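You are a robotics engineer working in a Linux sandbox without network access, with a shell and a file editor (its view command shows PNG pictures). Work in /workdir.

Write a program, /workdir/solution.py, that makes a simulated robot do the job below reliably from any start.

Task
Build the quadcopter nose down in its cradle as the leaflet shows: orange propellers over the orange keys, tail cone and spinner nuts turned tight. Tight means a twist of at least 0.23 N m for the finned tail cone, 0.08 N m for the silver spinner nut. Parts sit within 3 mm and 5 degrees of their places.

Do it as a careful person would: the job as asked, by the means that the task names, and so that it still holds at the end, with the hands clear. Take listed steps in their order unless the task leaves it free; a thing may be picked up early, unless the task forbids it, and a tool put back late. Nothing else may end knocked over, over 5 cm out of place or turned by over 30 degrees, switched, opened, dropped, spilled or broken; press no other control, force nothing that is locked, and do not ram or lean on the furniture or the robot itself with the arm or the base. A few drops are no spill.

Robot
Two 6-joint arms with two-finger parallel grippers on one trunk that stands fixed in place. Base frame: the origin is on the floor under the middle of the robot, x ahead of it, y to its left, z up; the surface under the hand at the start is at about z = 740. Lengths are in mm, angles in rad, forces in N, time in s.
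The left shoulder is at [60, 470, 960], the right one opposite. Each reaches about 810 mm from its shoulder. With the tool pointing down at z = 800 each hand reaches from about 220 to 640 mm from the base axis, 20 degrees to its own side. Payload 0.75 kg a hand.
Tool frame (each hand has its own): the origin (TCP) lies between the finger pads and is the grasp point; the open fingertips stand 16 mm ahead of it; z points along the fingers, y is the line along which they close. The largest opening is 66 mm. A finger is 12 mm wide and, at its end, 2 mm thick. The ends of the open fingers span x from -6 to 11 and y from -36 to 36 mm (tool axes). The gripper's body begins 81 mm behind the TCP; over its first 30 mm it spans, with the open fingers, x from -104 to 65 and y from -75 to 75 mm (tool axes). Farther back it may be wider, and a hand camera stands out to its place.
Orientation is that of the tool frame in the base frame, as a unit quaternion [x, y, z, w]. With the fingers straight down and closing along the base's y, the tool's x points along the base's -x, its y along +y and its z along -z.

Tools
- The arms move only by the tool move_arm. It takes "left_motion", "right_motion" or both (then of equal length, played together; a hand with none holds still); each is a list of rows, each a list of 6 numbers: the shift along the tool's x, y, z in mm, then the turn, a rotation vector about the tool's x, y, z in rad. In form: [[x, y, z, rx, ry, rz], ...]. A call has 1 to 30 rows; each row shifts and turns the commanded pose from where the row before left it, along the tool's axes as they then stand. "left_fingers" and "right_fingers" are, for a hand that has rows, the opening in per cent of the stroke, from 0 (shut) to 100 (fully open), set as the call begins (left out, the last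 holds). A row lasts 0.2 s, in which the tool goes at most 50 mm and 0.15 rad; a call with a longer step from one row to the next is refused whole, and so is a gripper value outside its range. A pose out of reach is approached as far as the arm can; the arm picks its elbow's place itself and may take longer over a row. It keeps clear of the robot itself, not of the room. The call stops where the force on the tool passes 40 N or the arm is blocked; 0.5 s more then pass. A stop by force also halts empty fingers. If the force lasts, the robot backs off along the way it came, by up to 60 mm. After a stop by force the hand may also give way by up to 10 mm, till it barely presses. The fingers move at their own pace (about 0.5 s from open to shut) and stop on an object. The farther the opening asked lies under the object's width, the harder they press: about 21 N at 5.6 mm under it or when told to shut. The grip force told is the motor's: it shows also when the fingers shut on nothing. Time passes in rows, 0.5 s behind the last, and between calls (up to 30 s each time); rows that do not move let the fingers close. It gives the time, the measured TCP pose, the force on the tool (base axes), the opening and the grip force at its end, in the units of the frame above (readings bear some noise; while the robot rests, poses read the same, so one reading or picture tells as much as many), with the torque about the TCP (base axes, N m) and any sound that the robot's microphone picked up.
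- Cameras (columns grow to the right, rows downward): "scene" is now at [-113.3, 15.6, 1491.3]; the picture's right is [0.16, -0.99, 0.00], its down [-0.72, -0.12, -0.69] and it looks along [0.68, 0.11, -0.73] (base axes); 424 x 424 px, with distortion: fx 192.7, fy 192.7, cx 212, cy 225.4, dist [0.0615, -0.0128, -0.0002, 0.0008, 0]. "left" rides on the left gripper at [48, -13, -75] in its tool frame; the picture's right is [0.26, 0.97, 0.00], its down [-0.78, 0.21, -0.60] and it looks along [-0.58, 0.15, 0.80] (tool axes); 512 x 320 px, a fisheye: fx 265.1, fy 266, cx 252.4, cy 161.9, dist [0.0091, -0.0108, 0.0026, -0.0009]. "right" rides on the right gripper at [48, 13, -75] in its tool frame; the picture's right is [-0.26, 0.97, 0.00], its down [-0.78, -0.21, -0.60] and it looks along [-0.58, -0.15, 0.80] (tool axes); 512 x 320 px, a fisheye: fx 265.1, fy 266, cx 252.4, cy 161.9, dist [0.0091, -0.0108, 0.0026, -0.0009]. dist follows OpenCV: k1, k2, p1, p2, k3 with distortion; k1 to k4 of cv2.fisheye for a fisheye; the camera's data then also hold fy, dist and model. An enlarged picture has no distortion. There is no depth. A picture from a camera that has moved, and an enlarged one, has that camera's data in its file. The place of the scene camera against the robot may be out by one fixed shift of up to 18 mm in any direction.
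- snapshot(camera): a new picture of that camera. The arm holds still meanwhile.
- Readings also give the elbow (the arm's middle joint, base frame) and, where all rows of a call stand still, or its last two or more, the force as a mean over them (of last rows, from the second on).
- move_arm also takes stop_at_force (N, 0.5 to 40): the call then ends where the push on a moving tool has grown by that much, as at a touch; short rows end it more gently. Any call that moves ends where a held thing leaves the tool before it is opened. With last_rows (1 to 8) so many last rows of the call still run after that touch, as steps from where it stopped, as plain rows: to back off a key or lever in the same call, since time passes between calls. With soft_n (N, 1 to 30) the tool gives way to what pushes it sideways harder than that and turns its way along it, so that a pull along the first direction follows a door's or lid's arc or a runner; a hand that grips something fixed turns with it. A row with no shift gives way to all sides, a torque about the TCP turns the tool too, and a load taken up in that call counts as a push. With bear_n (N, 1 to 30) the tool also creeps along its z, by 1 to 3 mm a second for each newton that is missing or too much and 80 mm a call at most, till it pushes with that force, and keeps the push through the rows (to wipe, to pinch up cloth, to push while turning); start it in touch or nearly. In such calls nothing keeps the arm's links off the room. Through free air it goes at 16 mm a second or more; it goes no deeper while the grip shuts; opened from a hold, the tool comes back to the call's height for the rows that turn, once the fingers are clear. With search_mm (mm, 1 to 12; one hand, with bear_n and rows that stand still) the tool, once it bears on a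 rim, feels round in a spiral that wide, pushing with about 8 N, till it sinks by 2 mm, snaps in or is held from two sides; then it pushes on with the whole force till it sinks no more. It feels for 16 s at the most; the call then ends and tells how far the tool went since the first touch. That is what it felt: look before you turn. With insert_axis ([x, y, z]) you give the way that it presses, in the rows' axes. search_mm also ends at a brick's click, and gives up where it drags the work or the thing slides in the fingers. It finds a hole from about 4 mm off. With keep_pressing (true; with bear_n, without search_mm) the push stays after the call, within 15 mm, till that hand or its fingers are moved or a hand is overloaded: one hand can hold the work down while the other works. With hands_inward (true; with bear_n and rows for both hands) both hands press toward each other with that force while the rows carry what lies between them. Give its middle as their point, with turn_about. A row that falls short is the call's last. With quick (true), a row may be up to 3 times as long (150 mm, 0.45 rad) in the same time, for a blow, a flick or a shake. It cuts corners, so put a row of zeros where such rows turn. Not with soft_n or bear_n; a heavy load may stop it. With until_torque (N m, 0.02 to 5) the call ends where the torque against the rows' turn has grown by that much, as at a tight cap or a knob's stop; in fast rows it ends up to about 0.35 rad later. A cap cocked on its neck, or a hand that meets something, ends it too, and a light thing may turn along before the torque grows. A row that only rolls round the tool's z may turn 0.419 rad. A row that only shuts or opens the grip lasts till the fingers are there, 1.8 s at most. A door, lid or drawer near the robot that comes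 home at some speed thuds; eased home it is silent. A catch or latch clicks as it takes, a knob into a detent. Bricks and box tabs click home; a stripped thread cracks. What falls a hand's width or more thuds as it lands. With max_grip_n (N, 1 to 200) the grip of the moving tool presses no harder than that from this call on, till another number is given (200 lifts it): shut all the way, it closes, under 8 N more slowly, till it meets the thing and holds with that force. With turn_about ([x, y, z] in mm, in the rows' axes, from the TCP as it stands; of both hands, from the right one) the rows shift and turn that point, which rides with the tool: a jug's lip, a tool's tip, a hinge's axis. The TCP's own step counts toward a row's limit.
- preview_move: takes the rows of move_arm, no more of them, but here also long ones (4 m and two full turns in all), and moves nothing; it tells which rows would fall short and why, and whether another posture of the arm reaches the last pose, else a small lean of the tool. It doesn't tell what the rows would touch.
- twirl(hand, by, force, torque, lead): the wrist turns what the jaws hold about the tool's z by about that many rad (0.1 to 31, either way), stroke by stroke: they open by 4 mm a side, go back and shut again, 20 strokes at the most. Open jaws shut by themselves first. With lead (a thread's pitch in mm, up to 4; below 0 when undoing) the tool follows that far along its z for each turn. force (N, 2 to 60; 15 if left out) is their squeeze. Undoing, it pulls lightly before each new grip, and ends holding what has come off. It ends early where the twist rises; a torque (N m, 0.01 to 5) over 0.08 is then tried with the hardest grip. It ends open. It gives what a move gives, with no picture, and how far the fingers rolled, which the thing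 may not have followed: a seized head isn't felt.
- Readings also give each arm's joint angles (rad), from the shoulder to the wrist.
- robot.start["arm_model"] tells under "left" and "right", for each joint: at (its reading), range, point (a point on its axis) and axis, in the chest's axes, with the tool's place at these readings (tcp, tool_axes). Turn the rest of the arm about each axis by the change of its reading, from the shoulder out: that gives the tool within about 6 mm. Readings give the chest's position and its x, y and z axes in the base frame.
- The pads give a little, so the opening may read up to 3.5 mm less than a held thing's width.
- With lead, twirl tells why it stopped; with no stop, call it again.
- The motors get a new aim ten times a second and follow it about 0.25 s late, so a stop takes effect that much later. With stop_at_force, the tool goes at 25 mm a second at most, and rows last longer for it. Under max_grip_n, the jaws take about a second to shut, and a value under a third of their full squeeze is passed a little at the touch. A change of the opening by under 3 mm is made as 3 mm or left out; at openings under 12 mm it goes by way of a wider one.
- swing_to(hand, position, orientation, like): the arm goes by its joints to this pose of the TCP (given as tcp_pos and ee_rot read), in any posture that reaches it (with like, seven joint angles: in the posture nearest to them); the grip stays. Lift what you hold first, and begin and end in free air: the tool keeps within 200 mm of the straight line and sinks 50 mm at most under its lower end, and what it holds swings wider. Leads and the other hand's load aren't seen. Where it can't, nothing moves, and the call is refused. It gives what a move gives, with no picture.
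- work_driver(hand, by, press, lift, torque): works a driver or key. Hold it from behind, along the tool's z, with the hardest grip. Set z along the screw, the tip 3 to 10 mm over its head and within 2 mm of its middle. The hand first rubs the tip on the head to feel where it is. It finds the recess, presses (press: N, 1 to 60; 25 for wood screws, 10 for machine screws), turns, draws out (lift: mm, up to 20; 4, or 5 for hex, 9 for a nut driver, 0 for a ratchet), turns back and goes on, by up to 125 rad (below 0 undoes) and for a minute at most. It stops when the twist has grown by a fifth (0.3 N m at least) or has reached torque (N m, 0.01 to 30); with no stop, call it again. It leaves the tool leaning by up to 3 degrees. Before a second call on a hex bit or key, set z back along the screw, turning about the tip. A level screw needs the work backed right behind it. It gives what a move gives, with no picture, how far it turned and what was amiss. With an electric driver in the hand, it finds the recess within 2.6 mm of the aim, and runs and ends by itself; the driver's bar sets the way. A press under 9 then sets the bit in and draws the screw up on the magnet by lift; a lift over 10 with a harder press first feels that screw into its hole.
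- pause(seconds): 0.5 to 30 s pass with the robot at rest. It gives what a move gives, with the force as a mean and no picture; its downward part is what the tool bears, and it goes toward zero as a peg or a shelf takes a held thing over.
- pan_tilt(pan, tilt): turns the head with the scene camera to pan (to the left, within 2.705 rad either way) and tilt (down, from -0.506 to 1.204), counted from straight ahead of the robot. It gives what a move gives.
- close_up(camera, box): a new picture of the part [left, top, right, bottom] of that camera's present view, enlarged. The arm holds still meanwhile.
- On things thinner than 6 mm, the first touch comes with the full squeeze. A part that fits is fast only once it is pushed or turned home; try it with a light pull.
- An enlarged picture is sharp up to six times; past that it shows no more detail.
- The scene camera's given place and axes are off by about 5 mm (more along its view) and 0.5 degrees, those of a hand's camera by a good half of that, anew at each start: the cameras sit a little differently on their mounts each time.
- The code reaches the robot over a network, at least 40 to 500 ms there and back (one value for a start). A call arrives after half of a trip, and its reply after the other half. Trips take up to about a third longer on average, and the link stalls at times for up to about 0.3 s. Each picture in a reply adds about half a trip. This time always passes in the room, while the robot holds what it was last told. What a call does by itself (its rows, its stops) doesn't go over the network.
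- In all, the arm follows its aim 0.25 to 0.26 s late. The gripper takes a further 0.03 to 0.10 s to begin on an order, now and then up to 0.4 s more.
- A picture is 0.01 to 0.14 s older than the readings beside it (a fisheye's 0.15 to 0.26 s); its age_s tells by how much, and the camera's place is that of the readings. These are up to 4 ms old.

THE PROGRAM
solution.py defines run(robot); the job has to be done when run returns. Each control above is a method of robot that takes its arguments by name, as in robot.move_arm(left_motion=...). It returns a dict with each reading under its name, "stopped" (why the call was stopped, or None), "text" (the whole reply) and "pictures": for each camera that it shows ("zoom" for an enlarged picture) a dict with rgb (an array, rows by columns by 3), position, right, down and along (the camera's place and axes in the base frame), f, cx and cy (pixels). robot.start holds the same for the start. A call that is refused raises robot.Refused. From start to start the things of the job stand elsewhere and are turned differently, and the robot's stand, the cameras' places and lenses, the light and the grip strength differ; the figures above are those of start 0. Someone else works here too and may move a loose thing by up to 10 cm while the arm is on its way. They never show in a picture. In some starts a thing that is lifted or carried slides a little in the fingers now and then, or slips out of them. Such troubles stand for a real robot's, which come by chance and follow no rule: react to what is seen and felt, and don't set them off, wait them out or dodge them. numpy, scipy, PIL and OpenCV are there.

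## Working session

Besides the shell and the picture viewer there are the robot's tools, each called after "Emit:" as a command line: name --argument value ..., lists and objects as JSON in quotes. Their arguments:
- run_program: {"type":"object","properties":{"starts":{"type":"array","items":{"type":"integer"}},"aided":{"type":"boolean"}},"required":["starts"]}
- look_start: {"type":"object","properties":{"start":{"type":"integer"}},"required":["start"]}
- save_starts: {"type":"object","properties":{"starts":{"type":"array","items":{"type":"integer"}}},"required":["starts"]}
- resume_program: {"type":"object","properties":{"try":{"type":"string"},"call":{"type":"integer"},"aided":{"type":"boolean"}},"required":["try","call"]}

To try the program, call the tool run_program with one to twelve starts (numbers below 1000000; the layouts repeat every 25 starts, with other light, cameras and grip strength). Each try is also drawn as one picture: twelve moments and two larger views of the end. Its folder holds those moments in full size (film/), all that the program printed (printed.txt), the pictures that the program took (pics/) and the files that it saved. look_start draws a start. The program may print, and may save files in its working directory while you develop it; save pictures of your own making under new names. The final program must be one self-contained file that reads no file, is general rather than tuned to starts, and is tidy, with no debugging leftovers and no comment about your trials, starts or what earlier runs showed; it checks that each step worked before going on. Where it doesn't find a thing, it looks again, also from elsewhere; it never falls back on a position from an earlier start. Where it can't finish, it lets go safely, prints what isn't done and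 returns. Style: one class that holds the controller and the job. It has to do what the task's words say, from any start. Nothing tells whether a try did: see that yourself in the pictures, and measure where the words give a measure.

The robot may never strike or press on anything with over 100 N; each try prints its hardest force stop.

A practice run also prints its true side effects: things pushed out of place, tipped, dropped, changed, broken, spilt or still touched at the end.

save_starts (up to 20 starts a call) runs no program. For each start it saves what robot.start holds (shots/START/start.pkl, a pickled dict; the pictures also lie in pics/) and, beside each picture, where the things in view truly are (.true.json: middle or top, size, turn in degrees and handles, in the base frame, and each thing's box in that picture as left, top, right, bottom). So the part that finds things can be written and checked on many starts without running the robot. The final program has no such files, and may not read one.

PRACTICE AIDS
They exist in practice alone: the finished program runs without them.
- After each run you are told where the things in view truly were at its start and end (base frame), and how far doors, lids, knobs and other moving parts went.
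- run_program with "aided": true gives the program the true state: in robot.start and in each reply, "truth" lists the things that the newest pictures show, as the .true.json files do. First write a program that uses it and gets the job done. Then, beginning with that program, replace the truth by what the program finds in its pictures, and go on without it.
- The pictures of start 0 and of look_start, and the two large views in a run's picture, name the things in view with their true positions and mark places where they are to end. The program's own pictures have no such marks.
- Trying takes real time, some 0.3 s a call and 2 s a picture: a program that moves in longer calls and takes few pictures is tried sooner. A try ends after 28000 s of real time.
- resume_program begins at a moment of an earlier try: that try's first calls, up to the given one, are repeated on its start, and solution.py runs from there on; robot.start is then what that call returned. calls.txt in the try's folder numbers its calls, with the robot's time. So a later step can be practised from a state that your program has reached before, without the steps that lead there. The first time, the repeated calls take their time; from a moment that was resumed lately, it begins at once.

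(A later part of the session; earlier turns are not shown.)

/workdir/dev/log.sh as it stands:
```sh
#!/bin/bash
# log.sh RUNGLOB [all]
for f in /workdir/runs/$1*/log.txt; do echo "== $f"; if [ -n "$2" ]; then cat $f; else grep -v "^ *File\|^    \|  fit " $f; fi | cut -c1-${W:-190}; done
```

View /workdir/runs/044_start0/film.png

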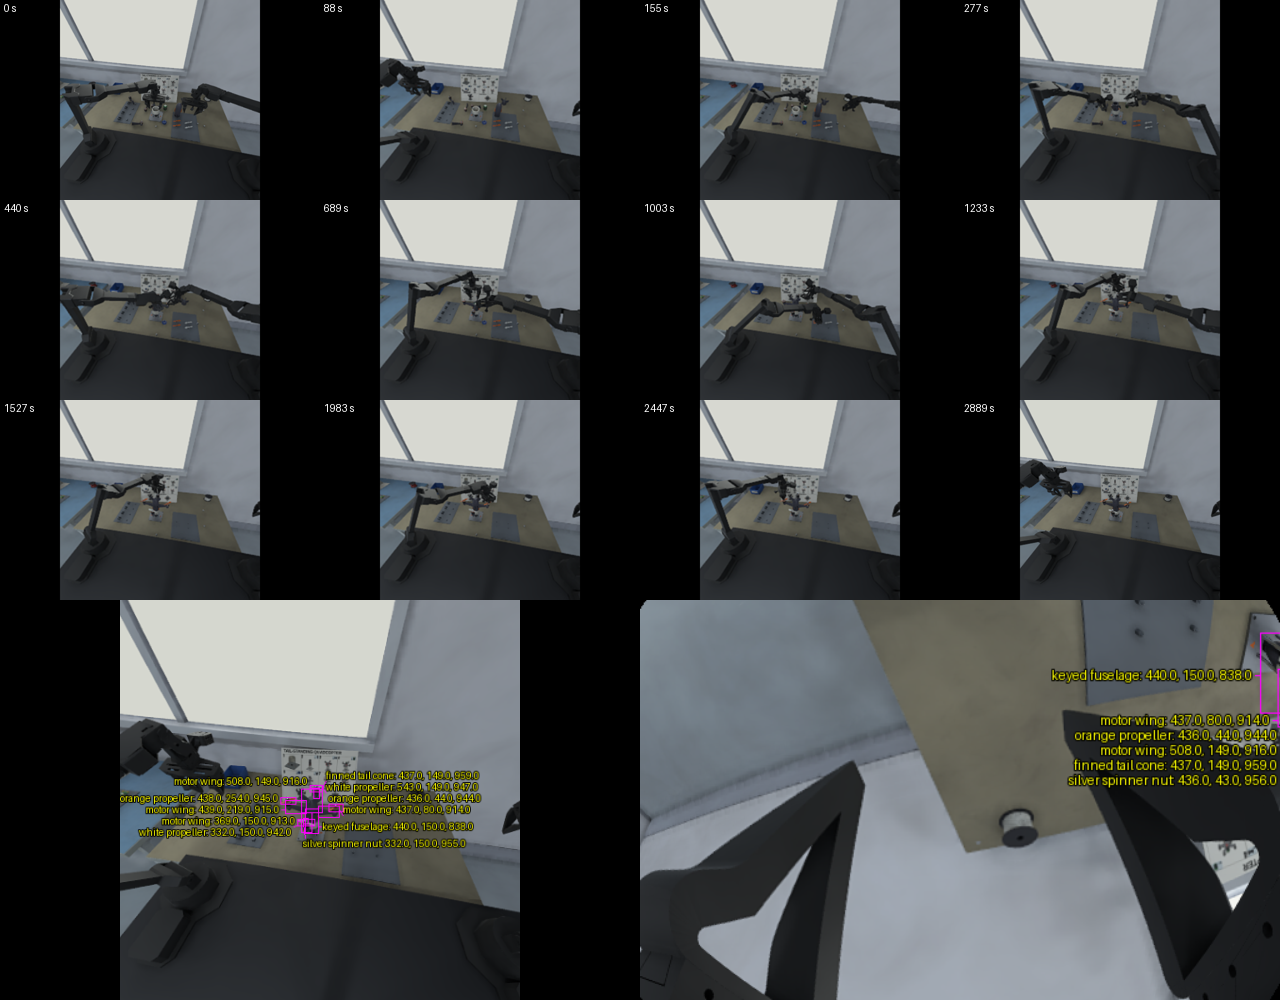

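```bash
cd /workdir; cp -r src /tmp/src_run44; W=170 dev/log.sh 044_start0 | grep -v "stroke\|CHECKP\|   land\|   lower\|scan\|label\|   twist" | cut -d' ' -f1,4- | head -150
```

```text
==
[144s SEAT 0 fuselage [450.17 153.83 923.75]
[144s move_aside pack [558.76  74.14 770.08]
[152s pick_for pack [0.18  inf] [2.01 2.01] [4.98  inf]
[160s grip pack width 30.4 28.9 [-1.1   1.19 -0.59 -0.04 -0.25  0.23]
[173s pick_for fuselage [0.49 0.17] [0.01 0.76] [4.22 2.98]
[184s grip fuselage width 56 54.7 [ 0.87 -0.48 -0.64 -0.23  0.53  0.04]
[185s fetch right inf False
[185s   swap 0.8026219950063596 relay inf
[213s grip fuselage width 56 55.4 [ 0.78 -0.2  -0.09 -0.33  0.08 -0.03]
[216s fetch left 0.04992925647751595 False
[231s lined fuselage [  0.09  -0.98 112.23] rot [-0.5   0.09 -0.31] [3.5, -3.7, -0.3] 55.4
[245s sunk fuselage [-0.2  -0.22 22.23] rot [-0.57  0.31  0.06] [1.0, -0.2, 0.3] 55.4
[256s sunk fuselage [-0.34 -0.25 -0.55] rot [-0.23 -0.02 -0.09] [1.1, 0.1, 4.0] 55.4
[272s gauge True fuselage [-0.16 -0.21 -0.12] rot [-0.26 -0.04  0.01]
[272s SEAT 4 wing [555.42 155.43 923.42]
[277s pick_for wing [0.56  inf] [0.4 inf] [1.08  inf]
[289s grip wing width 9.0 8.5 [-0.69  0.49  1.57 -0.07 -0.05 -0.08]
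[290s fetch left 0.07190248982879142 False
[303s lined wing [-0.11 -0.44 66.04] rot [-0.11  0.24  0.21] [-4.9, 3.7, -2.0] 8.5
[310s sunk wing [-0.11  0.35 44.87] rot [-0.05  0.13  0.05] [6.8, -5.3, 0.8] 8.5
[329s sunk wing [-0.17 -0.01 -0.52] rot [-0.53 -0.34 -0.28] [5.7, -3.8, 1.9] 8.5
[343s gauge True wing [-0.39 -0.06  0.12] rot [0.08 0.76 0.27]
[343s SEAT 1 wing [452.28  49.35 923.79]
[347s pick_for wing [0.48  inf] [0.42 1.96] [0.9 inf]
[356s grip wing width 9.0 8.2 [-0.93  1.25 -1.41 -0.72 -0.25  0.2 ]
[358s fetch left 0.078143281867848 False
[397s lined wing [ 1.4  -0.4  64.57] rot [1.15 0.59 0.39] [0.0, 0.3, -0.6] 8.2
[410s sunk wing [ 0.36  0.03 43.35] rot [ 0.01 -0.12 -0.08] [5.6, -4.8, 0.5] 8.2
[430s sunk wing [ 0.31 -0.84  5.03] rot [-0.36  0.09 -0.3 ] [-0.7, -0.3, 1.7] 8.2
[440s gauge True wing [-0.64 -0.33  0.49] rot [0.09 0.84 0.05]
[440s SEAT 7 wing [449.57 258.73 924.63]
[445s pick_for wing [0.57  inf] [0.43  inf] [1.1 inf]
[454s grip wing width 9.0 8.5 [ 0.06 -0.32  0.82  0.07  0.01  0.05]
[456s fetch left 0.2064974729365991 False
[464s lined wing [-0.8   0.96 66.39] rot [-0.14 -0.48 -0.03] [4.4, -2.2, -0.8] 8.5
[477s sunk wing [-0.45  0.14 42.45] rot [ 0.35 -0.23 -0.06] [-0.5, 2.1, 2.0] 8.5
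[493s sunk wing [-0.52  0.03 -0.07] rot [ 0.31 -0.1  -0.49] [-0.5, 0.8, 3.1] 8.5
[513s gauge True wing [0.04 1.02 0.14] rot [ 0.52  0.61 -0.13]
[513s SEAT 10 wing [347.05 151.81 926.  ]
[521s pick_for wing [2.13  inf] [0.41 1.86] [3.97  inf]
[533s grip wing width 28.8 28.9 [-0.84 -0.2  -0.77  0.25 -0.1   0.  ]
[534s fetch left 0.05252825407621703 False
[551s lined wing [ 0.43  1.09 65.23] rot [0.29 0.1  0.04] [2.6, -1.3, 0.2] 28.9
[562s sunk wing [ 0.09  0.12 41.21] rot [-0.22 -0.12  0.06] [-0.6, 1.2, 2.1] 28.9
[578s sunk wing [ 0.13  0.75 -0.15] rot [-0.09 -0.39  0.28] [-4.3, 3.3, 5.2] 28.9
[593s gauge True wing [0.08 1.03 0.33] rot [0.1  0.61 0.  ]
[593s SEAT 13 pack [450.7  154.15 853.74]
[602s pick_for pack [ inf 1.95] [0.07 1.34] [ inf 7.21]
[614s grip pack width 30.4 28.9 [-0.47 -0.14 -0.35  0.07 -0.06  0.19]
[616s fetch right inf False
[616s   swap 15.914368334836588 relay 4.1767431551745435
[629s pick_for pack [1.06 0.2 ] [0.07 1.34] [2.1  3.37]
[643s grip pack width 30.4 28.9 [-1.19 -0.3  -0.28  0.16  0.19  0.04]
[644s fetch left 0.6360121110836728 False
[659s lined pack [-0.67 -0.92 88.71] rot [-0.1   0.03  0.19] [2.9, -1.0, -1.3] 28.9
[669s sunk pack [-0.34 -0.1  62.6 ] rot [ 0.11  0.29 -0.2 ] [0.8, 0.4, 0.8] 28.9
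[680s sunk pack [-0.12 -0.34 32.84] rot [-0.01  0.32 -0.17] [0.2, -0.1, 0.0] 28.9
[692s gauge True pack [0.23 0.33 0.09] rot [-0.23  0.13 -0.45]
[692s SEAT 14 controller [451.81 153.54 915.97]
[692s   NO ROUTE left [ 1.21  0.97  1.09 -0.76  1.38  1.22] strain 0.28347468902313 room [25.   20.74]
[692s   NO ROUTE left [ 1.26  0.95  1.14 -0.81  1.39  1.35] strain 0.27145141351483837 room [25. 25.]
[692s   NO ROUTE left [ 1.21  0.78  1.3  -0.59  1.32  0.22] strain 0.10587416801316024 room [25.   21.82]
[692s pick_for controller [0.47 0.6 ] [0.07 1.59] [0.98  inf]
[715s grip controller width 27.6 27.2 [-1.21  0.16 -0.39 -0.54 -0.24 -0.47]
[717s fetch left 0.5160021717425809 False
[750s lined controller [ 0.04 -1.89 21.69] rot [-0.21  0.7   0.29] [1.3, -1.1, -0.2] 26.9
[760s sunk controller [ 0.2  -0.69  3.16] rot [ 0.16 -0.26 -0.17] [1.5, -0.3, 1.1] 26.9
[762s sunk controller [ 0.67 -0.27  0.22] rot [ 0.15 -0.26 -0.36] [0.2, 0.9, 3.1] 26.9
[769s gauge True controller [0.45 0.09 0.36] rot [-0.13 -0.01 -0.31]
[769s SEAT 15 cone [451.54 153.58 924.14]
[774s pick_for cone [ inf 1.09] [0.02 0.31] [ inf 8.55]
[792s grip cone width 3.0 2.4 [ 0.89 -0.59 -0.04  0.4  -0.35 -0.22]
[793s fetch right 0.5086078878258843 True
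[793s   swap 2.4744933937045417 relay inf
[815s grip cone width 55.5 53.4 [-0.3   0.24  0.95 -0.53  0.74 -0.07]
[817s fetch left 0.4631933314864772 False
[847s lined cone [-1.21  3.35 34.77] rot [-0.7  -0.27 -3.36] [0.1, 1.0, -0.3] 53.4
[862s sunk cone [ 1.99 -0.34 11.89] rot [-0.23  0.1  -0.17] [1.1, -0.8, 2.3] 53.4
[870s sunk cone [ 0.2  -0.39  3.24] rot [-0.33 -0.16 -0.07] [-1.2, 0.3, 10.1] 53.4
[894s gauge True cone [0.24 0.02 3.  ] rot [  0.1   -0.22 -39.74]
[905s grip cone width 55.5 53.0 [-0.19  0.14 -0.04  0.08 -0.03  0.06]
[926s gauge True cone [-0.19  0.14  0.97] rot [0.13 0.02 0.08]
[926s SEAT 5 white propeller [553.53 155.77 943.06]
[926s   NO ROUTE left [ 1.21  0.91  1.14 -0.55  0.5   0.02] strain 0.086545445433218 room [24.37 24.54]
[937s pick_for white propeller [1.03 0.1 ] [0.09  inf] [1.46  inf]
[945s grip white propeller width 13.7 11.2 [-1.42 -0.06 -0.44 -0.06  0.64  0.4 ]
[947s fetch left 0.2734945576210736 False
[947s   NO ROUTE left [ 0.51  0.39  1.39  0.23  0.74 -0.39] strain 0.06654337817019954 room [25.   16.47]
[963s lined white propeller [ 3.63  1.15 33.35] rot [-0.03 -0.08  0.23] [2.7, -2.1, -0.7] 11.2
[976s sunk white propeller [-0.69  0.08  9.41] rot [-0.3   1.43  0.7 ] [1.3, 0.4, 0.7] 11.2
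[980s sunk white propeller [0.13 0.25 1.28] rot [-0.29  1.62  0.57] [1.3, -1.3, 0.2] 11.2
[987s gauge True white propeller [ 0.58  0.04 -1.24] rot [-0.13 -0.72  0.69]
[987s SEAT 2 orange propeller [448.63  48.72 941.69]
[994s pick_for orange propeller [0.16 0.09] [0.07 0.28] [0.24 0.75]
[1002s grip orange propeller width 13.7 11.2 [-0.73  0.55 -1.54  0.26  0.82 -0.03]
[1003s fetch left 0.02907799671821789 False
[1017s lined orange propeller [-1.09 -4.22 33.75] rot [ 0.29 -0.29 -0.41] [3.8, -4.6, 1.3] 11.2
[1028s sunk orange propeller [-0.57  0.66  8.09] rot [-0.06 -0.03  0.07] [-0.2, -0.3, 0.2] 11.2
[1033s sunk orange propeller [-0.38  0.57  0.08] rot [-0.05  0.21 -0.13] [0.6, -0.8, 1.7] 11.2
[1039s gauge True orange propeller [-0.38 -0.5  -0.55] rot [-1.04 -0.02  0.53]
[1039s SEAT 8 orange propeller [447.44 258.57 942.5 ]
[1044s pick_for orange propeller [0.72 0.18] [ 0. inf] [0.81  inf]
[1060s grip orange propeller width 13.7 11.2 [ 3.2  -0.08  1.71 -0.38 -0.61 -0.32]
[1061s fetch left 0.3768856395033393 False
[1076s lined orange propeller [ 3.66 -2.14 36.16] rot [-0.8  -0.85  0.12] [2.5, -1.6, -0.2] 11.2
[1092s sunk orange propeller [0.22 0.4  8.61] rot [-0.15  0.09  0.24] [1.0, -1.1, 0.8] 11.2
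[1095s sunk orange propeller [0.26 0.21 3.15] rot [-0.12 -0.01  0.08] [-0.7, -0.4, 1.6] 11.2
[1101s gauge True orange propeller [-0.13 -0.64 -1.07] rot [-0.43  0.64 -0.97]
[1101s SEAT 11 white propeller [341.54 153.18 938.64]
[1107s pick_for white propeller [1.31 0.23] [0.01 0.41] [2.   0.97]
[1117s grip white propeller width 13.7 11.2 [-0.66  1.22 -0.18 -1.34  0.06 -0.2 ]
[1119s fetch right 0.33259227018634 False
[1129s lined white propeller [-1.62  3.15 38.3 ] rot [-0.26 -0.15 -0.3 ] [-1.1, -4.1, -0.6] 11.2
[1145s sunk white propeller [0.35 0.39 7.31] rot [-0.01  0.01 -0.22] [4.1, 8.9, 0.3] 11.2
[1148s sunk white propeller [0.16 0.37 5.19] rot [-0.19  0.35 -0.35] [3.8, 6.0, 0.4] 11.2
[1155s gauge True white propeller [ 0.14  0.1  -0.51] rot [-0.73 -0.67  0.22]
[1155s SEAT 6 nut [553.94 154.2  949.67]
[1160s pick_for nut [inf 0.2] [0.06  inf] [ inf 3.04]
[1175s grip nut width 16 14.6 [-0.67  0.28  0.71  0.32  0.4  -0.03]
[1176s fetch right inf False
[1176s   swap inf relay 3.0484776600420505
[1188s pick_for nut [0.37 0.27] [0.06  inf] [0.79  inf]
[1204s grip nut width 16 14.6 [-1.12  0.3  -1.1  -0.04 -0.15  0.21]
[1205s fetch left 0.027501636134211332 False
[1220s lined nut [ 2.29 -3.5  27.06] rot [ 0.15  0.72 -0.02] [-0.1, 0.9, 0.0] 14.6
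[1232s sunk nut [-0.43 -0.29  5.65] rot [-2.52  0.17  0.51] [6.0, -3.0, 7.9] 13.9
[1236s sunk nut [ 0.17 -0.1   5.26] rot [-0.64 -1.14  0.  ] [4.4, -2.7, 9.0] 13.9
[1256s gauge True nut [ 0.01 -0.24  5.92] rot [ -0.03   0.55 -36.37]
[1256s arc left [ 0.34  0.   -0.94] [295.  180.  237.5] 5.920721301825438 1.0
[1487s gauge True nut [-0.16  0.27  0.96] rot [ 0.34  0.56 -0.1 ]
[1487s arc left [ 0.34  0.   -0.94] [297.5 177.5 237.5] 0.9616841702121519 -0.8
[1666s gauge True nut [-0.57 -0.61 -0.23] rot [-0.57  0.43  1.16]
[1666s SEAT 3 nut [449.25  49.55 949.93]
[1672s pick_for nut [ inf 0.65] [0.06 0.17] [ inf 1.38]
[1678s grip nut width 16 13.9 [-1.05 -0.9   0.25  0.    0.13  0.09]
[1680s fetch right 0.20744772244613893 False
[1689s lined nut [-1.15  2.79 25.91] rot [-1.53  0.38  1.4 ] [-3.0, -3.1, -1.2] 13.9
[1702s sunk nut [0.3  0.03 5.24] rot [-0.83 -0.2  -2.67] [3.2, 0.6, 6.2] 13.9
[1718s gauge True nut [-0.01  0.17  5.06] rot [ -0.29  -0.63 -40.36]
[1718s arc left [ 0.34  0.   -0.94] [302.5 170.  237.5] 5.05942624043314 1.0
[1898s gauge True nut [ 0.03 -0.12  0.51] rot [-0.42  0.12 -0.15]
[1898s arc left [ 0.34  0.   -0.94] [305.  170.  237.5] 0.5118412099272973 -0.8
[2033s gauge True nut [ 0.13 -0.    0.52] rot [-0.59  0.4  -0.11]
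[2033s SEAT 9 nut [448.12 260.8  948.42]
[2041s pick_for nut [ inf 0.47] [0.01  inf] [ inf 3.32]
[2056s grip nut width 16 15.0 [ 0.03  0.89 -0.11 -0.01 -0.24 -0.33]
[2058s fetch right inf False
[2058s   swap inf relay 2.712417352144435
[2070s pick_for nut [0.57 0.62] [0.01  inf] [0.57  inf]
```

```bash
cd /workdir; for r in runs/044_start0 runs/044_start1; do ls -l --time-style=full-iso $r/ck_s*.pkl | awk '{print substr($7,1,8),$9}' | sort | sed 's/runs.*ck_//' | tr '\n' ' '; echo; grep CHECKP $r/log.txt | awk '{printf "%s%s%s ",$1,$2,$3}'; echo; awk '{print $4}' $r/calls.txt | sort | uniq -c | tr '\n' ' '; echo; du -sh $r; ls $r/pics | wc -l; done; df -h /workdir | tail -1; head -3 runs/044_start0/calls.txt; nproc
```

```text
15:31:09 s1.pkl 15:32:58 s2.pkl 15:35:11 s3.pkl 15:36:39 s4.pkl 15:38:07 s5.pkl 15:39:49 s6.pkl 15:41:15 s7.pkl 15:44:09 s8.pkl 15:45:40 s9.pkl 15:46:59 s10.pkl 15:48:21 s11.pkl 15:49:39 s12.pkl 16:02:05 s13.pkl 16:09:35 s14.pkl 16:19:58 s15.pkl 16:27:47 s16.pkl 
[272scpu54c195] [343scpu60c266] [440scpu68c348] [513scpu74c422] [593scpu82c496] [692scpu90c580] [769scpu99c642] [926scpu113c751] [987scpu122c808] [1039scpu126c863] [1101scpu131c926] [1155scpu136c984] [1666scpu158c1241] [2033scpu169c1421] [2480scpu188c1646] [2764scpu197c1770] [2875scpu201c1834] 
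    812 close_up    1033 move_arm       5 swing_to 
363M	runs/044_start0
1630
15:30:01 s1.pkl 15:32:08 s2.pkl 15:34:21 s3.pkl 15:36:40 s4.pkl 15:38:37 s5.pkl 15:39:51 s6.pkl 15:40:58 s7.pkl 15:43:38 s8.pkl 15:45:08 s9.pkl 15:46:42 s10.pkl 15:48:00 s11.pkl 15:49:30 s12.pkl 16:07:03 s13.pkl 16:16:54 s14.pkl 16:28:14 s15.pkl 16:37:27 s16.pkl 
[238scpu41c147] [331scpu48c222] [431scpu54c299] [551scpu65c395] [672scpu73c484] [742scpu78c546] [798scpu83c601] [935scpu93c704] [1006scpu100c760] [1070scpu105c814] [1133scpu109c871] [1202scpu113c930] [1928scpu133c1317] [2390scpu147c1534] [2820scpu158c1731] [2960scpu162c1806] [3400scpu174c2005] 
    833 close_up    1170 move_arm      19 swing_to 
324M	runs/044_start1
1672
/dev/vda        252G  4.2G   77G   6% /
1 0.8 s swing_to
2 1.6 s swing_to
3 4.7 s move_arm
2
```

```bash
cd /workdir; W=150 dev/log.sh 044_start1 | grep "SETBACK\|TEXT\|gauge True nut\|gauge True cone\|arc\|twist\|sunk nut\|move_as\|NO ROUTE" | cut -d' ' -f1,4-; W=150 dev/log.sh 044_start0 | grep "SETBACK\|TEXT\|twist"; W=150 dev/log.sh 044_start0 | grep "gauge True nut\|arc" | tail -9
```

```text
[886s gauge True cone [-0.16  0.05  1.95] rot [  0.05  -0.14 -37.55]
[905s    twist 38.3 behind 0.4 [0.14, 0.13, 0.21] 53.2
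[907s    twist 41.2 behind 0.4 [0.16, -0.2, 0.18] 53.2
[909s    twist 44.1 behind 0.8 [0.18, -0.2, 0.23] 53.2
[910s    twist 46.9 behind 0.6 [-0.12, 0.17, 0.27] 53.2
[912s    twist 49.8 behind 0.7 [0.17, -0.14, 0.31] 53.2
[914s    twist 52.6 behind 0.9 [-0.23, -0.02, 0.32] 53.2
[916s    twist 55.5 behind 2.5 [0.05, 0.24, 1.0] 53.3
[917s    twist 58.4 behind 5.3 [0.32, 0.89, 1.38] 54.1
[935s gauge True cone [-0.15  0.07  0.68] rot [ 0.02 -0.01 -0.1 ]
[1257s sunk nut [ 0.12 -0.24  5.13] rot [-0.91 -0.2  -0.35] [6.7, 4.1, 3.3] 14.4
[1280s gauge True nut [-0.31  0.04  5.29] rot [ -0.19  -0.   -42.84]
[1280s arc right [-0.71  0.   -0.71] [162.5 122.5 162.5] 5.288455846924421 1.0
[1641s gauge True nut [-0.02 -0.06  0.53] rot [ 0.24 -0.16  0.08]
[1641s arc right [-0.71  0.   -0.71] [160.  122.5 160. ] 0.5319958996309424 -0.8
[1826s gauge True nut [-0.05  0.2  -1.09] rot [-0.11 -0.37  0.32]
[1826s arc right [ 0.74  0.   -0.67] [340.  302.5 302.5] -1.0882790003149694 -1.8882790003149694
[1928s gauge True nut [-0.06 -0.05  0.56] rot [ 0.27 -0.29 -0.1 ]
[1990s sunk nut [-0.36  0.2   4.88] rot [ 1.15 -0.23  0.63] [5.7, 4.4, 3.6] 15.0
[2012s gauge True nut [ 0.07 -0.14  4.6 ] rot [  0.08   0.67 -38.95]
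[2012s arc left [ 0.78  0.   -0.63] [387.5 270.  342.5] 4.601109303742078 1.0
[2194s gauge True nut [ 0.05 -0.    1.71] rot [-0.59 -0.62 -0.28]
[2194s arc left [ 0.78  0.   -0.63] [387.5 270.  342.5] 1.7126220335298967 1.0
[2248s gauge True nut [0.14 0.02 0.55] rot [-0.63 -0.3  -0.02]
[2248s arc left [ 0.78  0.   -0.63] [387.5 270.  342.5] 0.5455302773656285 -0.8
[2390s gauge True nut [ 0.17 -0.14  0.24] rot [-0.15 -0.36 -0.09]
[2445s sunk nut [0.11 0.58 5.32] rot [ 0.21  1.16 -1.96] [2.6, -0.5, 10.4] 14.1
[2470s gauge True nut [ 0.03 -0.09  5.1 ] rot [ 0.09  0.21 44.46]
[2470s arc right [ 0.  0. -1.] [227.5  70.  225. ] 5.103525886595548 1.0
[2649s gauge True nut [-0.08 -0.05  0.56] rot [-0.48 -0.16  0.12]
[2649s arc right [ 0.  0. -1.] [225.   67.5 225. ] 0.5575137194400668 -0.8
[2795s gauge True nut [ 0.14 -0.12  0.7 ] rot [-0.24  0.1   0.04]
[2795s arc right [ 0.  0. -1.] [227.5  70.  225. ] 0.6983071428415997 -0.8
[2819s    TEXT stopped in row 9 (right hand): the held thing left the tool; the commanded pose is now the measured one
[2820s SETBACK RuntimeError('the right arm was stopped: stopped in row 9 (right hand): the held thing left the tool; the commanded pose 
[2837s gauge True nut [-0.12 -0.09  0.31] rot [-0.23  0.6  -0.11]
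[2837s arc right [-0.17  0.   -0.98] [212.5  55.  167.5] 0.3090364694993468 -0.8
[2960s gauge True nut [-0.11  0.07  0.31] rot [ 0.02  1.14 -0.14]
[3013s sunk nut [-0.14  0.55  5.01] rot [0.12 0.36 1.99] [-3.3, -0.2, 7.7] 14.9
[3033s gauge True nut [-0.12  0.13  5.13] rot [ -0.27  -0.36 -39.42]
[3033s arc right [ 0.  0. -1.] [157.5   0.   35. ] 5.125976323898726 1.0
[3214s gauge True nut [-0.01 -0.02  0.9 ] rot [-0.01  0.09  0.02]
[3214s arc right [ 0.  0. -1.] [157.5   0.   35. ] 0.8964746986412138 -0.8
[3400s gauge True nut [ 0.28  0.26 -0.1 ] rot [-0.13  0.36 -0.47]
[909s cpu112 c740]    twist 70.1 behind 17.8 [0.28, 0.13, 3.6] 57.8
[2764s cpu197 c1769]    TEXT stopped in row 15 (left hand): the held thing left the tool; the commanded pose is now the measured one
[2764s cpu197 c1770] SETBACK RuntimeError('the left arm was stopped: stopped in row 15 (left hand): the held thing left the tool; the commanded pose i
[2304s cpu184 c1549] arc left [ 0.  0. -1.] [260.  102.5 260. ] 1.2093018956660444 -0.8
[2480s cpu188 c1646] gauge True nut [-0.04 -0.19 -0.07] rot [-0.58  0.19 -0.34]
[2551s cpu194 c1706] gauge True nut [0.25 0.1  5.  ] rot [ -0.28   0.03 -43.01]
[2551s cpu194 c1706] arc left [ 0.  0. -1.] [195.   37.5 195. ] 4.995388802808634 1.0
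[2723s cpu197 c1756] gauge True nut [ 0.55 -0.84  1.81] rot [0.54 0.86 0.26]
[2723s cpu197 c1756] arc left [ 0.  0. -1.] [192.5  35.  192.5] 1.8072884108574954 1.0
[2776s cpu198 c1776] gauge True nut [ 0.22 -0.33  0.05] rot [ 0.53  0.55 -0.02]
[2776s cpu198 c1776] arc left [ 0.  0. -1.] [197.5  40.  197.5] 0.05393388321419934 -0.8
[2875s cpu201 c1834] gauge True nut [-0.26 -0.43  0.47] rot [-0.35 -0.12 -0.19]
```

```bash
cd /workdir; cat > dev/strokes.py <<'EOF'
import sys,re
for f in sys.argv[1:]:
    out=[];last=None
    for l in open(f'/workdir/runs/{f}/log.txt'):
        if ' arc ' in l or 'gauge' in l and 'nut' in l or 'SETBACK' in l:
            if out: print('   ',' '.join(out)); out=[]
            print(l[:110].rstrip().split('] ',1)[1])
        m=re.search(r'stroke (\S+) \[(.*?)\] (\S+) \[(.*?)\] \[(.*)\]',l)
        if m:
            y=re.search(r'\], (\S+)\)',m[5]); y=float(y[1]) if y else None
            d='?' if y is None or last is None else round((last-y)%360); last=y if y is not None else last
            out.append(f"{d}/{float(m[4].split(',')[2])*100:.0f}/{float(m[3]):.1f}")
    print('   ',' '.join(out))
EOF
python dev/strokes.py 044_start0 | cut -c1-900; python dev/strokes.py 044_start1 | cut -c1-1200 | head -24
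```

```text
gauge True nut [ 0.01 -0.24  5.92] rot [ -0.03   0.55 -36.37]
arc left [ 0.34  0.   -0.94] [295.  180.  237.5] 5.920721301825438 1.0
    ?/9/14.3 116/6/15.0 109/9/13.9 116/6/15.0 109/6/13.9 116/7/15.0 109/6/13.9 115/2/15.0 111/10/14.3 115/8/15.0 109/6/13.9 115/5/15.0 110/5/13.9 115/8/15.0 110/9/13.9 116/7/15.0 109/10/14.3 115/5/15.0 93/24/14.6 2/25/14.3
gauge True nut [-0.16  0.27  0.96] rot [ 0.34  0.56 -0.1 ]
arc left [ 0.34  0.   -0.94] [297.5 177.5 237.5] 0.9616841702121519 -0.8
    0/21/15.0 0/14/15.0 0/17/15.0 0/19/15.0 1/18/15.0 359/18/15.0 0/17/15.0 0/19/15.0 0/18/15.0 0/18/15.0 0/18/15.0 0/20/15.0 0/17/15.0 0/15/15.0 0/20/15.0 1/17/15.0 359/16/15.0 0/19/15.0 0/20/15.0 0/18/15.0 0/18/15.0 1/16/15.0 359/15/15.0 0/20/15.0 0/16/15.0 0/14/15.0 0/19/15.0 0/19/15.0 0/17/15.0 0/18/15.0
gauge True nut [-0.57 -0.61 -0.23] rot [-0.57  0.43  1.16]
gauge True nut [-0.01  0.17  5.06] rot [ -0.29  -0.63 -40.36]
arc left [ 0.34  0.   -0.94] [302.5 170.  237.5] 5.05942624043314 1.0
    294/6/15.0 133/8/15.0 132/0/15.0 133/9/15.0 132/6/15.0 132/10/15.0 131/7/15.0 130/6/14.6 127/6/13.9 132/9/13.9 133/10/14.3 135/3/14.3 135/5/14.3 135/4/14.3
gauge True nut [ 0.03 -0.12  0.51] rot [-0.42  0.12 -0.15]
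arc left [ 0.34  0.   -0.94] [305.  170.  237.5] 0.5118412099272973 -0.8
    30/4/14.6 30/8/15.0 28/4/14.3 30/5/14.6 29/6/15.0 29/6/13.9 30/6/15.0 28/6/15.0 29/23/14.3 1/19/13.9 1/19/14.3 0/17/14.3 0/17/14.3 0/19/14.3 0/16/14.3 0/19/14.3 0/18/14.3 1/19/14.3 359/18/14.3 1/15/14.3 0/18/14.3 359/16/14.3
gauge True nut [ 0.13 -0.    0.52] rot [-0.59  0.4  -0.11]
gauge True nut [-0.29 -0.18  4.92] rot [ -0.67  -0.4  -44.18]
arc left [ 0.  0. -1.] [262.5 105.  262.5] 4.915182432826327 1.0
    1/4/13.9 159/6/15.0 157/6/13.9 158/6/15.0 157/3/14.3 158/2/15.0 155/5/13.9 159/6/15.0 157/4/13.9 161/5/15.0 153/4/13.9 97/2/15.0
gauge True nut [-0.09  0.07  1.21] rot [-0.12  0.28 -0.23]
arc left [ 0.  0. -1.] [260.  102.5 260. ] 1.2093018956660444 -0.8
    144/5/15.0 32/1/14.3 29/7/15.0 23/4/14.3 33/4/14.6 14/2/14.3 16/13/15.0 4/17/15.0 0/21/14.6 359/11/15.0 1/15/15.0 0/11/15.0 0/16/15.0 0/15/15.0 1/16/15.0 359/17/15.0 0/14/15.0 0/15/15.0 0/12/15.0 0/17/15.0 0/12/15.0 0/11/15.0 1/15/15.0 359/16/15.0 0/13/15.0 0/13/15.0 0/15/15.0 0/17/15.0 0/16/15.0 1/16/15.0
gauge True nut [-0.04 -0.19 -0.07] rot [-0.58  0.19 -0.34]
gauge True nut [0.25 0.1  5.  ] rot [ -0.28   0.03 -43.01]
arc left [ 0.  0. -1.] [195.   37.5 195. ] 4.995388802808634 1.0
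    64/1/15.0 149/9/13.9 155/6/15.0 159/7/13.9 157/6/15.0 159/6/13.9 156/6/15.0 158/4/14.3 157/5/15.0 159/8/14.3 153/5/15.0 132/5/14.3
gauge True nut [ 0.55 -0.84  1.81] rot [0.54 0.86 0.26]
arc left [ 0.  0. -1.] [192.5  35.  192.5] 1.8072884108574954 1.0
    162/4/14.3 107/4/14.6
SETBACK RuntimeError('the left arm was stopped: stopped in row 15 (left hand): the held t
gauge True nut [ 0.22 -0.33  0.05] rot [ 0.53  0.55 -0.02]
arc left [ 0.  0. -1.] [197.5  40.  197.5] 0.05393388321419934 -0.8
    1/3/14.6 1/11/15.0 359/10/14.6 1/10/15.0 359/7/14.6 359/8/14.6 3/6/15.0 358/7/14.6 0/4/14.6 0/5/14.6 0/4/14.6 0/7/14.6 0/7/14.6 0/7/14.6 1/6/14.6
gauge True nut [-0.26 -0.43  0.47] rot [-0.35 -0.12 -0.19]
    
gauge True nut [-0.31  0.04  5.29] rot [ -0.19  -0.   -42.84]
arc right [-0.71  0.   -0.71] [162.5 122.5 162.5] 5.288455846924421 1.0
    ?/6/14.9 39/5/15.0 39/6/14.8 34/5/14.2 40/4/14.1 42/7/14.2 41/5/14.5 39/3/14.9 39/6/15.0 40/6/15.0 39/6/14.7 35/6/14.2 41/10/14.1 43/5/14.2 41/6/14.4 42/10/14.5 40/6/14.8 41/7/15.0 40/7/14.9 41/10/15.0 38/8/14.8 35/11/14.2 43/8/14.1 45/9/14.2 44/6/14.2 45/9/14.2 45/5/14.2 46/12/14.1 44/10/14.2 45/7/14.2 44/10/14.2 46/9/14.2 46/8/14.2 45/11/14.2 44/7/14.2 45/11/14.2 46/11/14.2 44/11/14.0 46/10/14.1 46/7/14.1 44/12/14.1 45/11/14.1 45/10/14.1 46/13/14.1 45/12/14.1 45/7/14.1 45/10/14.1 45/8/14.1 44/11/14.2 39/20/14.5 3/25/14.2
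gauge True nut [-0.02 -0.06  0.53] rot [ 0.24 -0.16  0.08]
arc right [-0.71  0.   -0.71] [160.  122.5 160. ] 0.5319958996309424 -0.8
    356/13/14.2 1/13/14.3 1/10/14.3 359/12/14.2 0/10/14.4 1/2/14.5 0/12/14.4 0/8/14.4 1/7/14.4 0/9/14.4 0/8/14.3 0/12/14.3 0/10/14.3 0/12/14.3 0/9/14.3 0/10/14.2 0/11/14.2 0/15/14.2 0/11/14.2 0/13/14.2 0/8/14.2 0/2/14.2 0/12/14.2
gauge True nut [-0.05  0.2  -1.09] rot [-0.11 -0.37  0.32]
arc right [ 0.74  0.   -0.67] [340.  302.5 302.5] -1.0882790003149694 -1.8882790003149694
    1/20/14.2 1/24/14.2 359/23/14.2 1/19/14.2 0/23/14.3 0/24/14.2 0/26/14.2 0/23/14.2 0/23/14.2 0/26/14.2 0/22/14.2 0/19/14.1 0/22/14.2 0/24/14.2
gauge True nut [-0.06 -0.05  0.56] rot [ 0.27 -0.29 -0.1 ]
gauge True nut [ 0.07 -0.14  4.6 ] rot [  0.08   0.67 -38.95]
arc left [ 0.78  0.   -0.63] [387.5 270.  342.5] 4.601109303742078 1.0
    21/-4/14.0 117/10/15.0 112/6/14.2 119/6/14.8 117/2/14.8 119/3/14.1 119/3/15.0 112/3/14.1 119/5/14.8 115/0/14.7 121/1/14.2 119/2/15.0 111/4/14.1 121/4/14.8
gauge True nut [ 0.05 -0.    1.71] rot [-0.59 -0.62 -0.28]
arc left [ 0.78  0.   -0.63] [387.5 270.  342.5] 1.7126220335298967 1.0
    116/4/14.8 118/6/14.1 118/2/15.0
gauge True nut [0.14 0.02 0.55] rot [-0.63 -0.3  -0.02]
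arc left [ 0.78  0.   -0.63] [387.5 270.  342.5] 0.5455302773656285 -0.8
    30/5/15.0 23/4/14.2 30/5/14.6 24/7/14.8 24/11/14.5 1/18/14.4 0/14/14.4 1/13/13.9 359/14/14.0 1/15/14.1 359/17/14.1 0/20/14.5 0/17/14.2 0/11/14.2 1/13/14.0 359/20/14.4 1/20/14.1 0/17/14.1 0/13/14.1 359/17/14.2 0/15/14.2 0/14/14.0 1/15/14.0
gauge True nut [ 0.17 -0.14  0.24] rot [-0.15 -0.36 -0.09]
gauge True nut [ 0.03 -0.09  5.1 ] rot [ 0.09  0.21 44.46]
arc right [ 0.  0. -1.] [227.5  70.  225. ] 5.103525886595548 1.0
    127/6/14.1 157/4/14.9 158/4/14.1 153/3/14.8 160/6/14.2 150/6/14.6 159/2/14.6 146/4/14.1 156/7/14.9 159/5/14.1 153/2/14.8 159/5/14.1
gauge True nut [-0.08 -0.05  0.56] rot [-0.48 -0.16  0.12]
```

```bash
cd /workdir; grep -B4 "gauge True nut" runs/044_start1/log.txt | grep -v "stroke\|lower\|--" | cut -c1-100 | sed -n 1,22p;  grep -B3 "gauge True nut" runs/044_start0/log.txt | grep -v "stroke\|lower\|--" | cut -c1-100 | sed -n '1,4p;38,48p'
```

```text
[1274s cpu118 c979]   fit 489 right nut q0.72 n116 d0.2/-0.0 r2.9
[1274s cpu118 c980]   fit 490 right wing q0.62 n265 d0.7/0.1 r0.6
[1280s cpu119 c982]   fit 491 left nut q0.73 n115 d0.4/1.1 r0.5
[1280s cpu119 c983]   fit 492 left wing q0.57 n292 d0.4/-0.5 r0.4
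[1280s cpu119 c983] gauge True nut [-0.31  0.04  5.29] rot [ -0.19  -0.   -42.84]
[1635s cpu125 c1147]   fit 529 right nut q0.65 n115 d0.6/-0.3 r0.6
[1635s cpu125 c1148]   fit 530 right wing q0.67 n247 d0.5/-0.6 r1.0
[1641s cpu125 c1150]   fit 531 left nut q0.68 n111 d0.1/0.8 r0.5
[1641s cpu125 c1151]   fit 532 left wing q0.69 n359 d0.5/-0.6 r0.5
[1641s cpu125 c1151] gauge True nut [-0.02 -0.06  0.53] rot [ 0.24 -0.16  0.08]
[1820s cpu129 c1256]   fit 551 right nut q0.68 n117 d1.3/-1.1 r0.7
[1820s cpu129 c1257]   fit 552 right wing q0.63 n254 d0.3/-0.6 r0.9
[1826s cpu129 c1259]   fit 553 left nut q0.69 n112 d1.3/0.2 r1.2
[1826s cpu129 c1260]   fit 554 left wing q0.67 n352 d1.3/-1.5 r0.5
[1826s cpu129 c1260] gauge True nut [-0.05  0.2  -1.09] rot [-0.11 -0.37  0.32]
[1922s cpu132 c1313]   fit 567 right nut q0.65 n117 d1.1/-2.1 r0.8
[1922s cpu132 c1314]   fit 568 right wing q0.62 n282 d0.2/-0.2 r0.2
[1928s cpu132 c1316]   fit 569 left nut q0.65 n108 d0.3/-0.9 r0.5
[1928s cpu133 c1317]   fit 570 left wing q0.69 n382 d0.5/-0.9 r0.5
[1928s cpu133 c1317] gauge True nut [-0.06 -0.05  0.56] rot [ 0.27 -0.29 -0.1 ]
[2006s cpu137 c1370]   fit 592 right nut q0.73 n107 d0.9/0.8 r0.8
[2006s cpu137 c1371]   fit 593 right wing q0.79 n369 d0.5/-2.0 r0.9
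[1251s cpu148 c1066]   fit 507 left wing q0.65 n251 d1.1/-1.1 r0.4
[1256s cpu149 c1068]   fit 508 right nut q0.68 n106 d0.7/-2.2 r0.7
[1256s cpu149 c1069]   fit 509 right wing q0.71 n325 d0.7/-0.9 r0.4
[1256s cpu149 c1069] gauge True nut [ 0.01 -0.24  5.92] rot [ -0.03   0.55 -36.37]
[2551s cpu194 c1705]   fit 724 left nut q0.74 n118 d0.7/0.3 r0.5
[2551s cpu194 c1706]   fit 725 left wing q0.66 n315 d0.3/-1.9 r0.6
[2551s cpu194 c1706] gauge True nut [0.25 0.1  5.  ] rot [ -0.28   0.03 -43.01]
[2718s cpu196 c1753]   fit 737 left wing q0.56 n278 d0.5/-0.4 r0.7
[2723s cpu197 c1755]   fit 738 right nut q0.67 n118 d0.7/1.5 r0.6
[2723s cpu197 c1756]   fit 739 right wing q0.69 n320 d0.5/-0.8 r0.7
[2723s cpu197 c1756] gauge True nut [ 0.55 -0.84  1.81] rot [0.54 0.86 0.26]
[2772s cpu198 c1773] SEAT 12 nut [341.22 151.75 943.75]
[2776s cpu198 c1775]   fit 744 right nut q0.68 n109 d1.9/4.3 r2.3
[2776s cpu198 c1776]   fit 745 right wing q0.71 n363 d1.1/-0.9 r1.9
[2776s cpu198 c1776] gauge True nut [ 0.22 -0.33  0.05] rot [ 0.53  0.55 -0.02]
```

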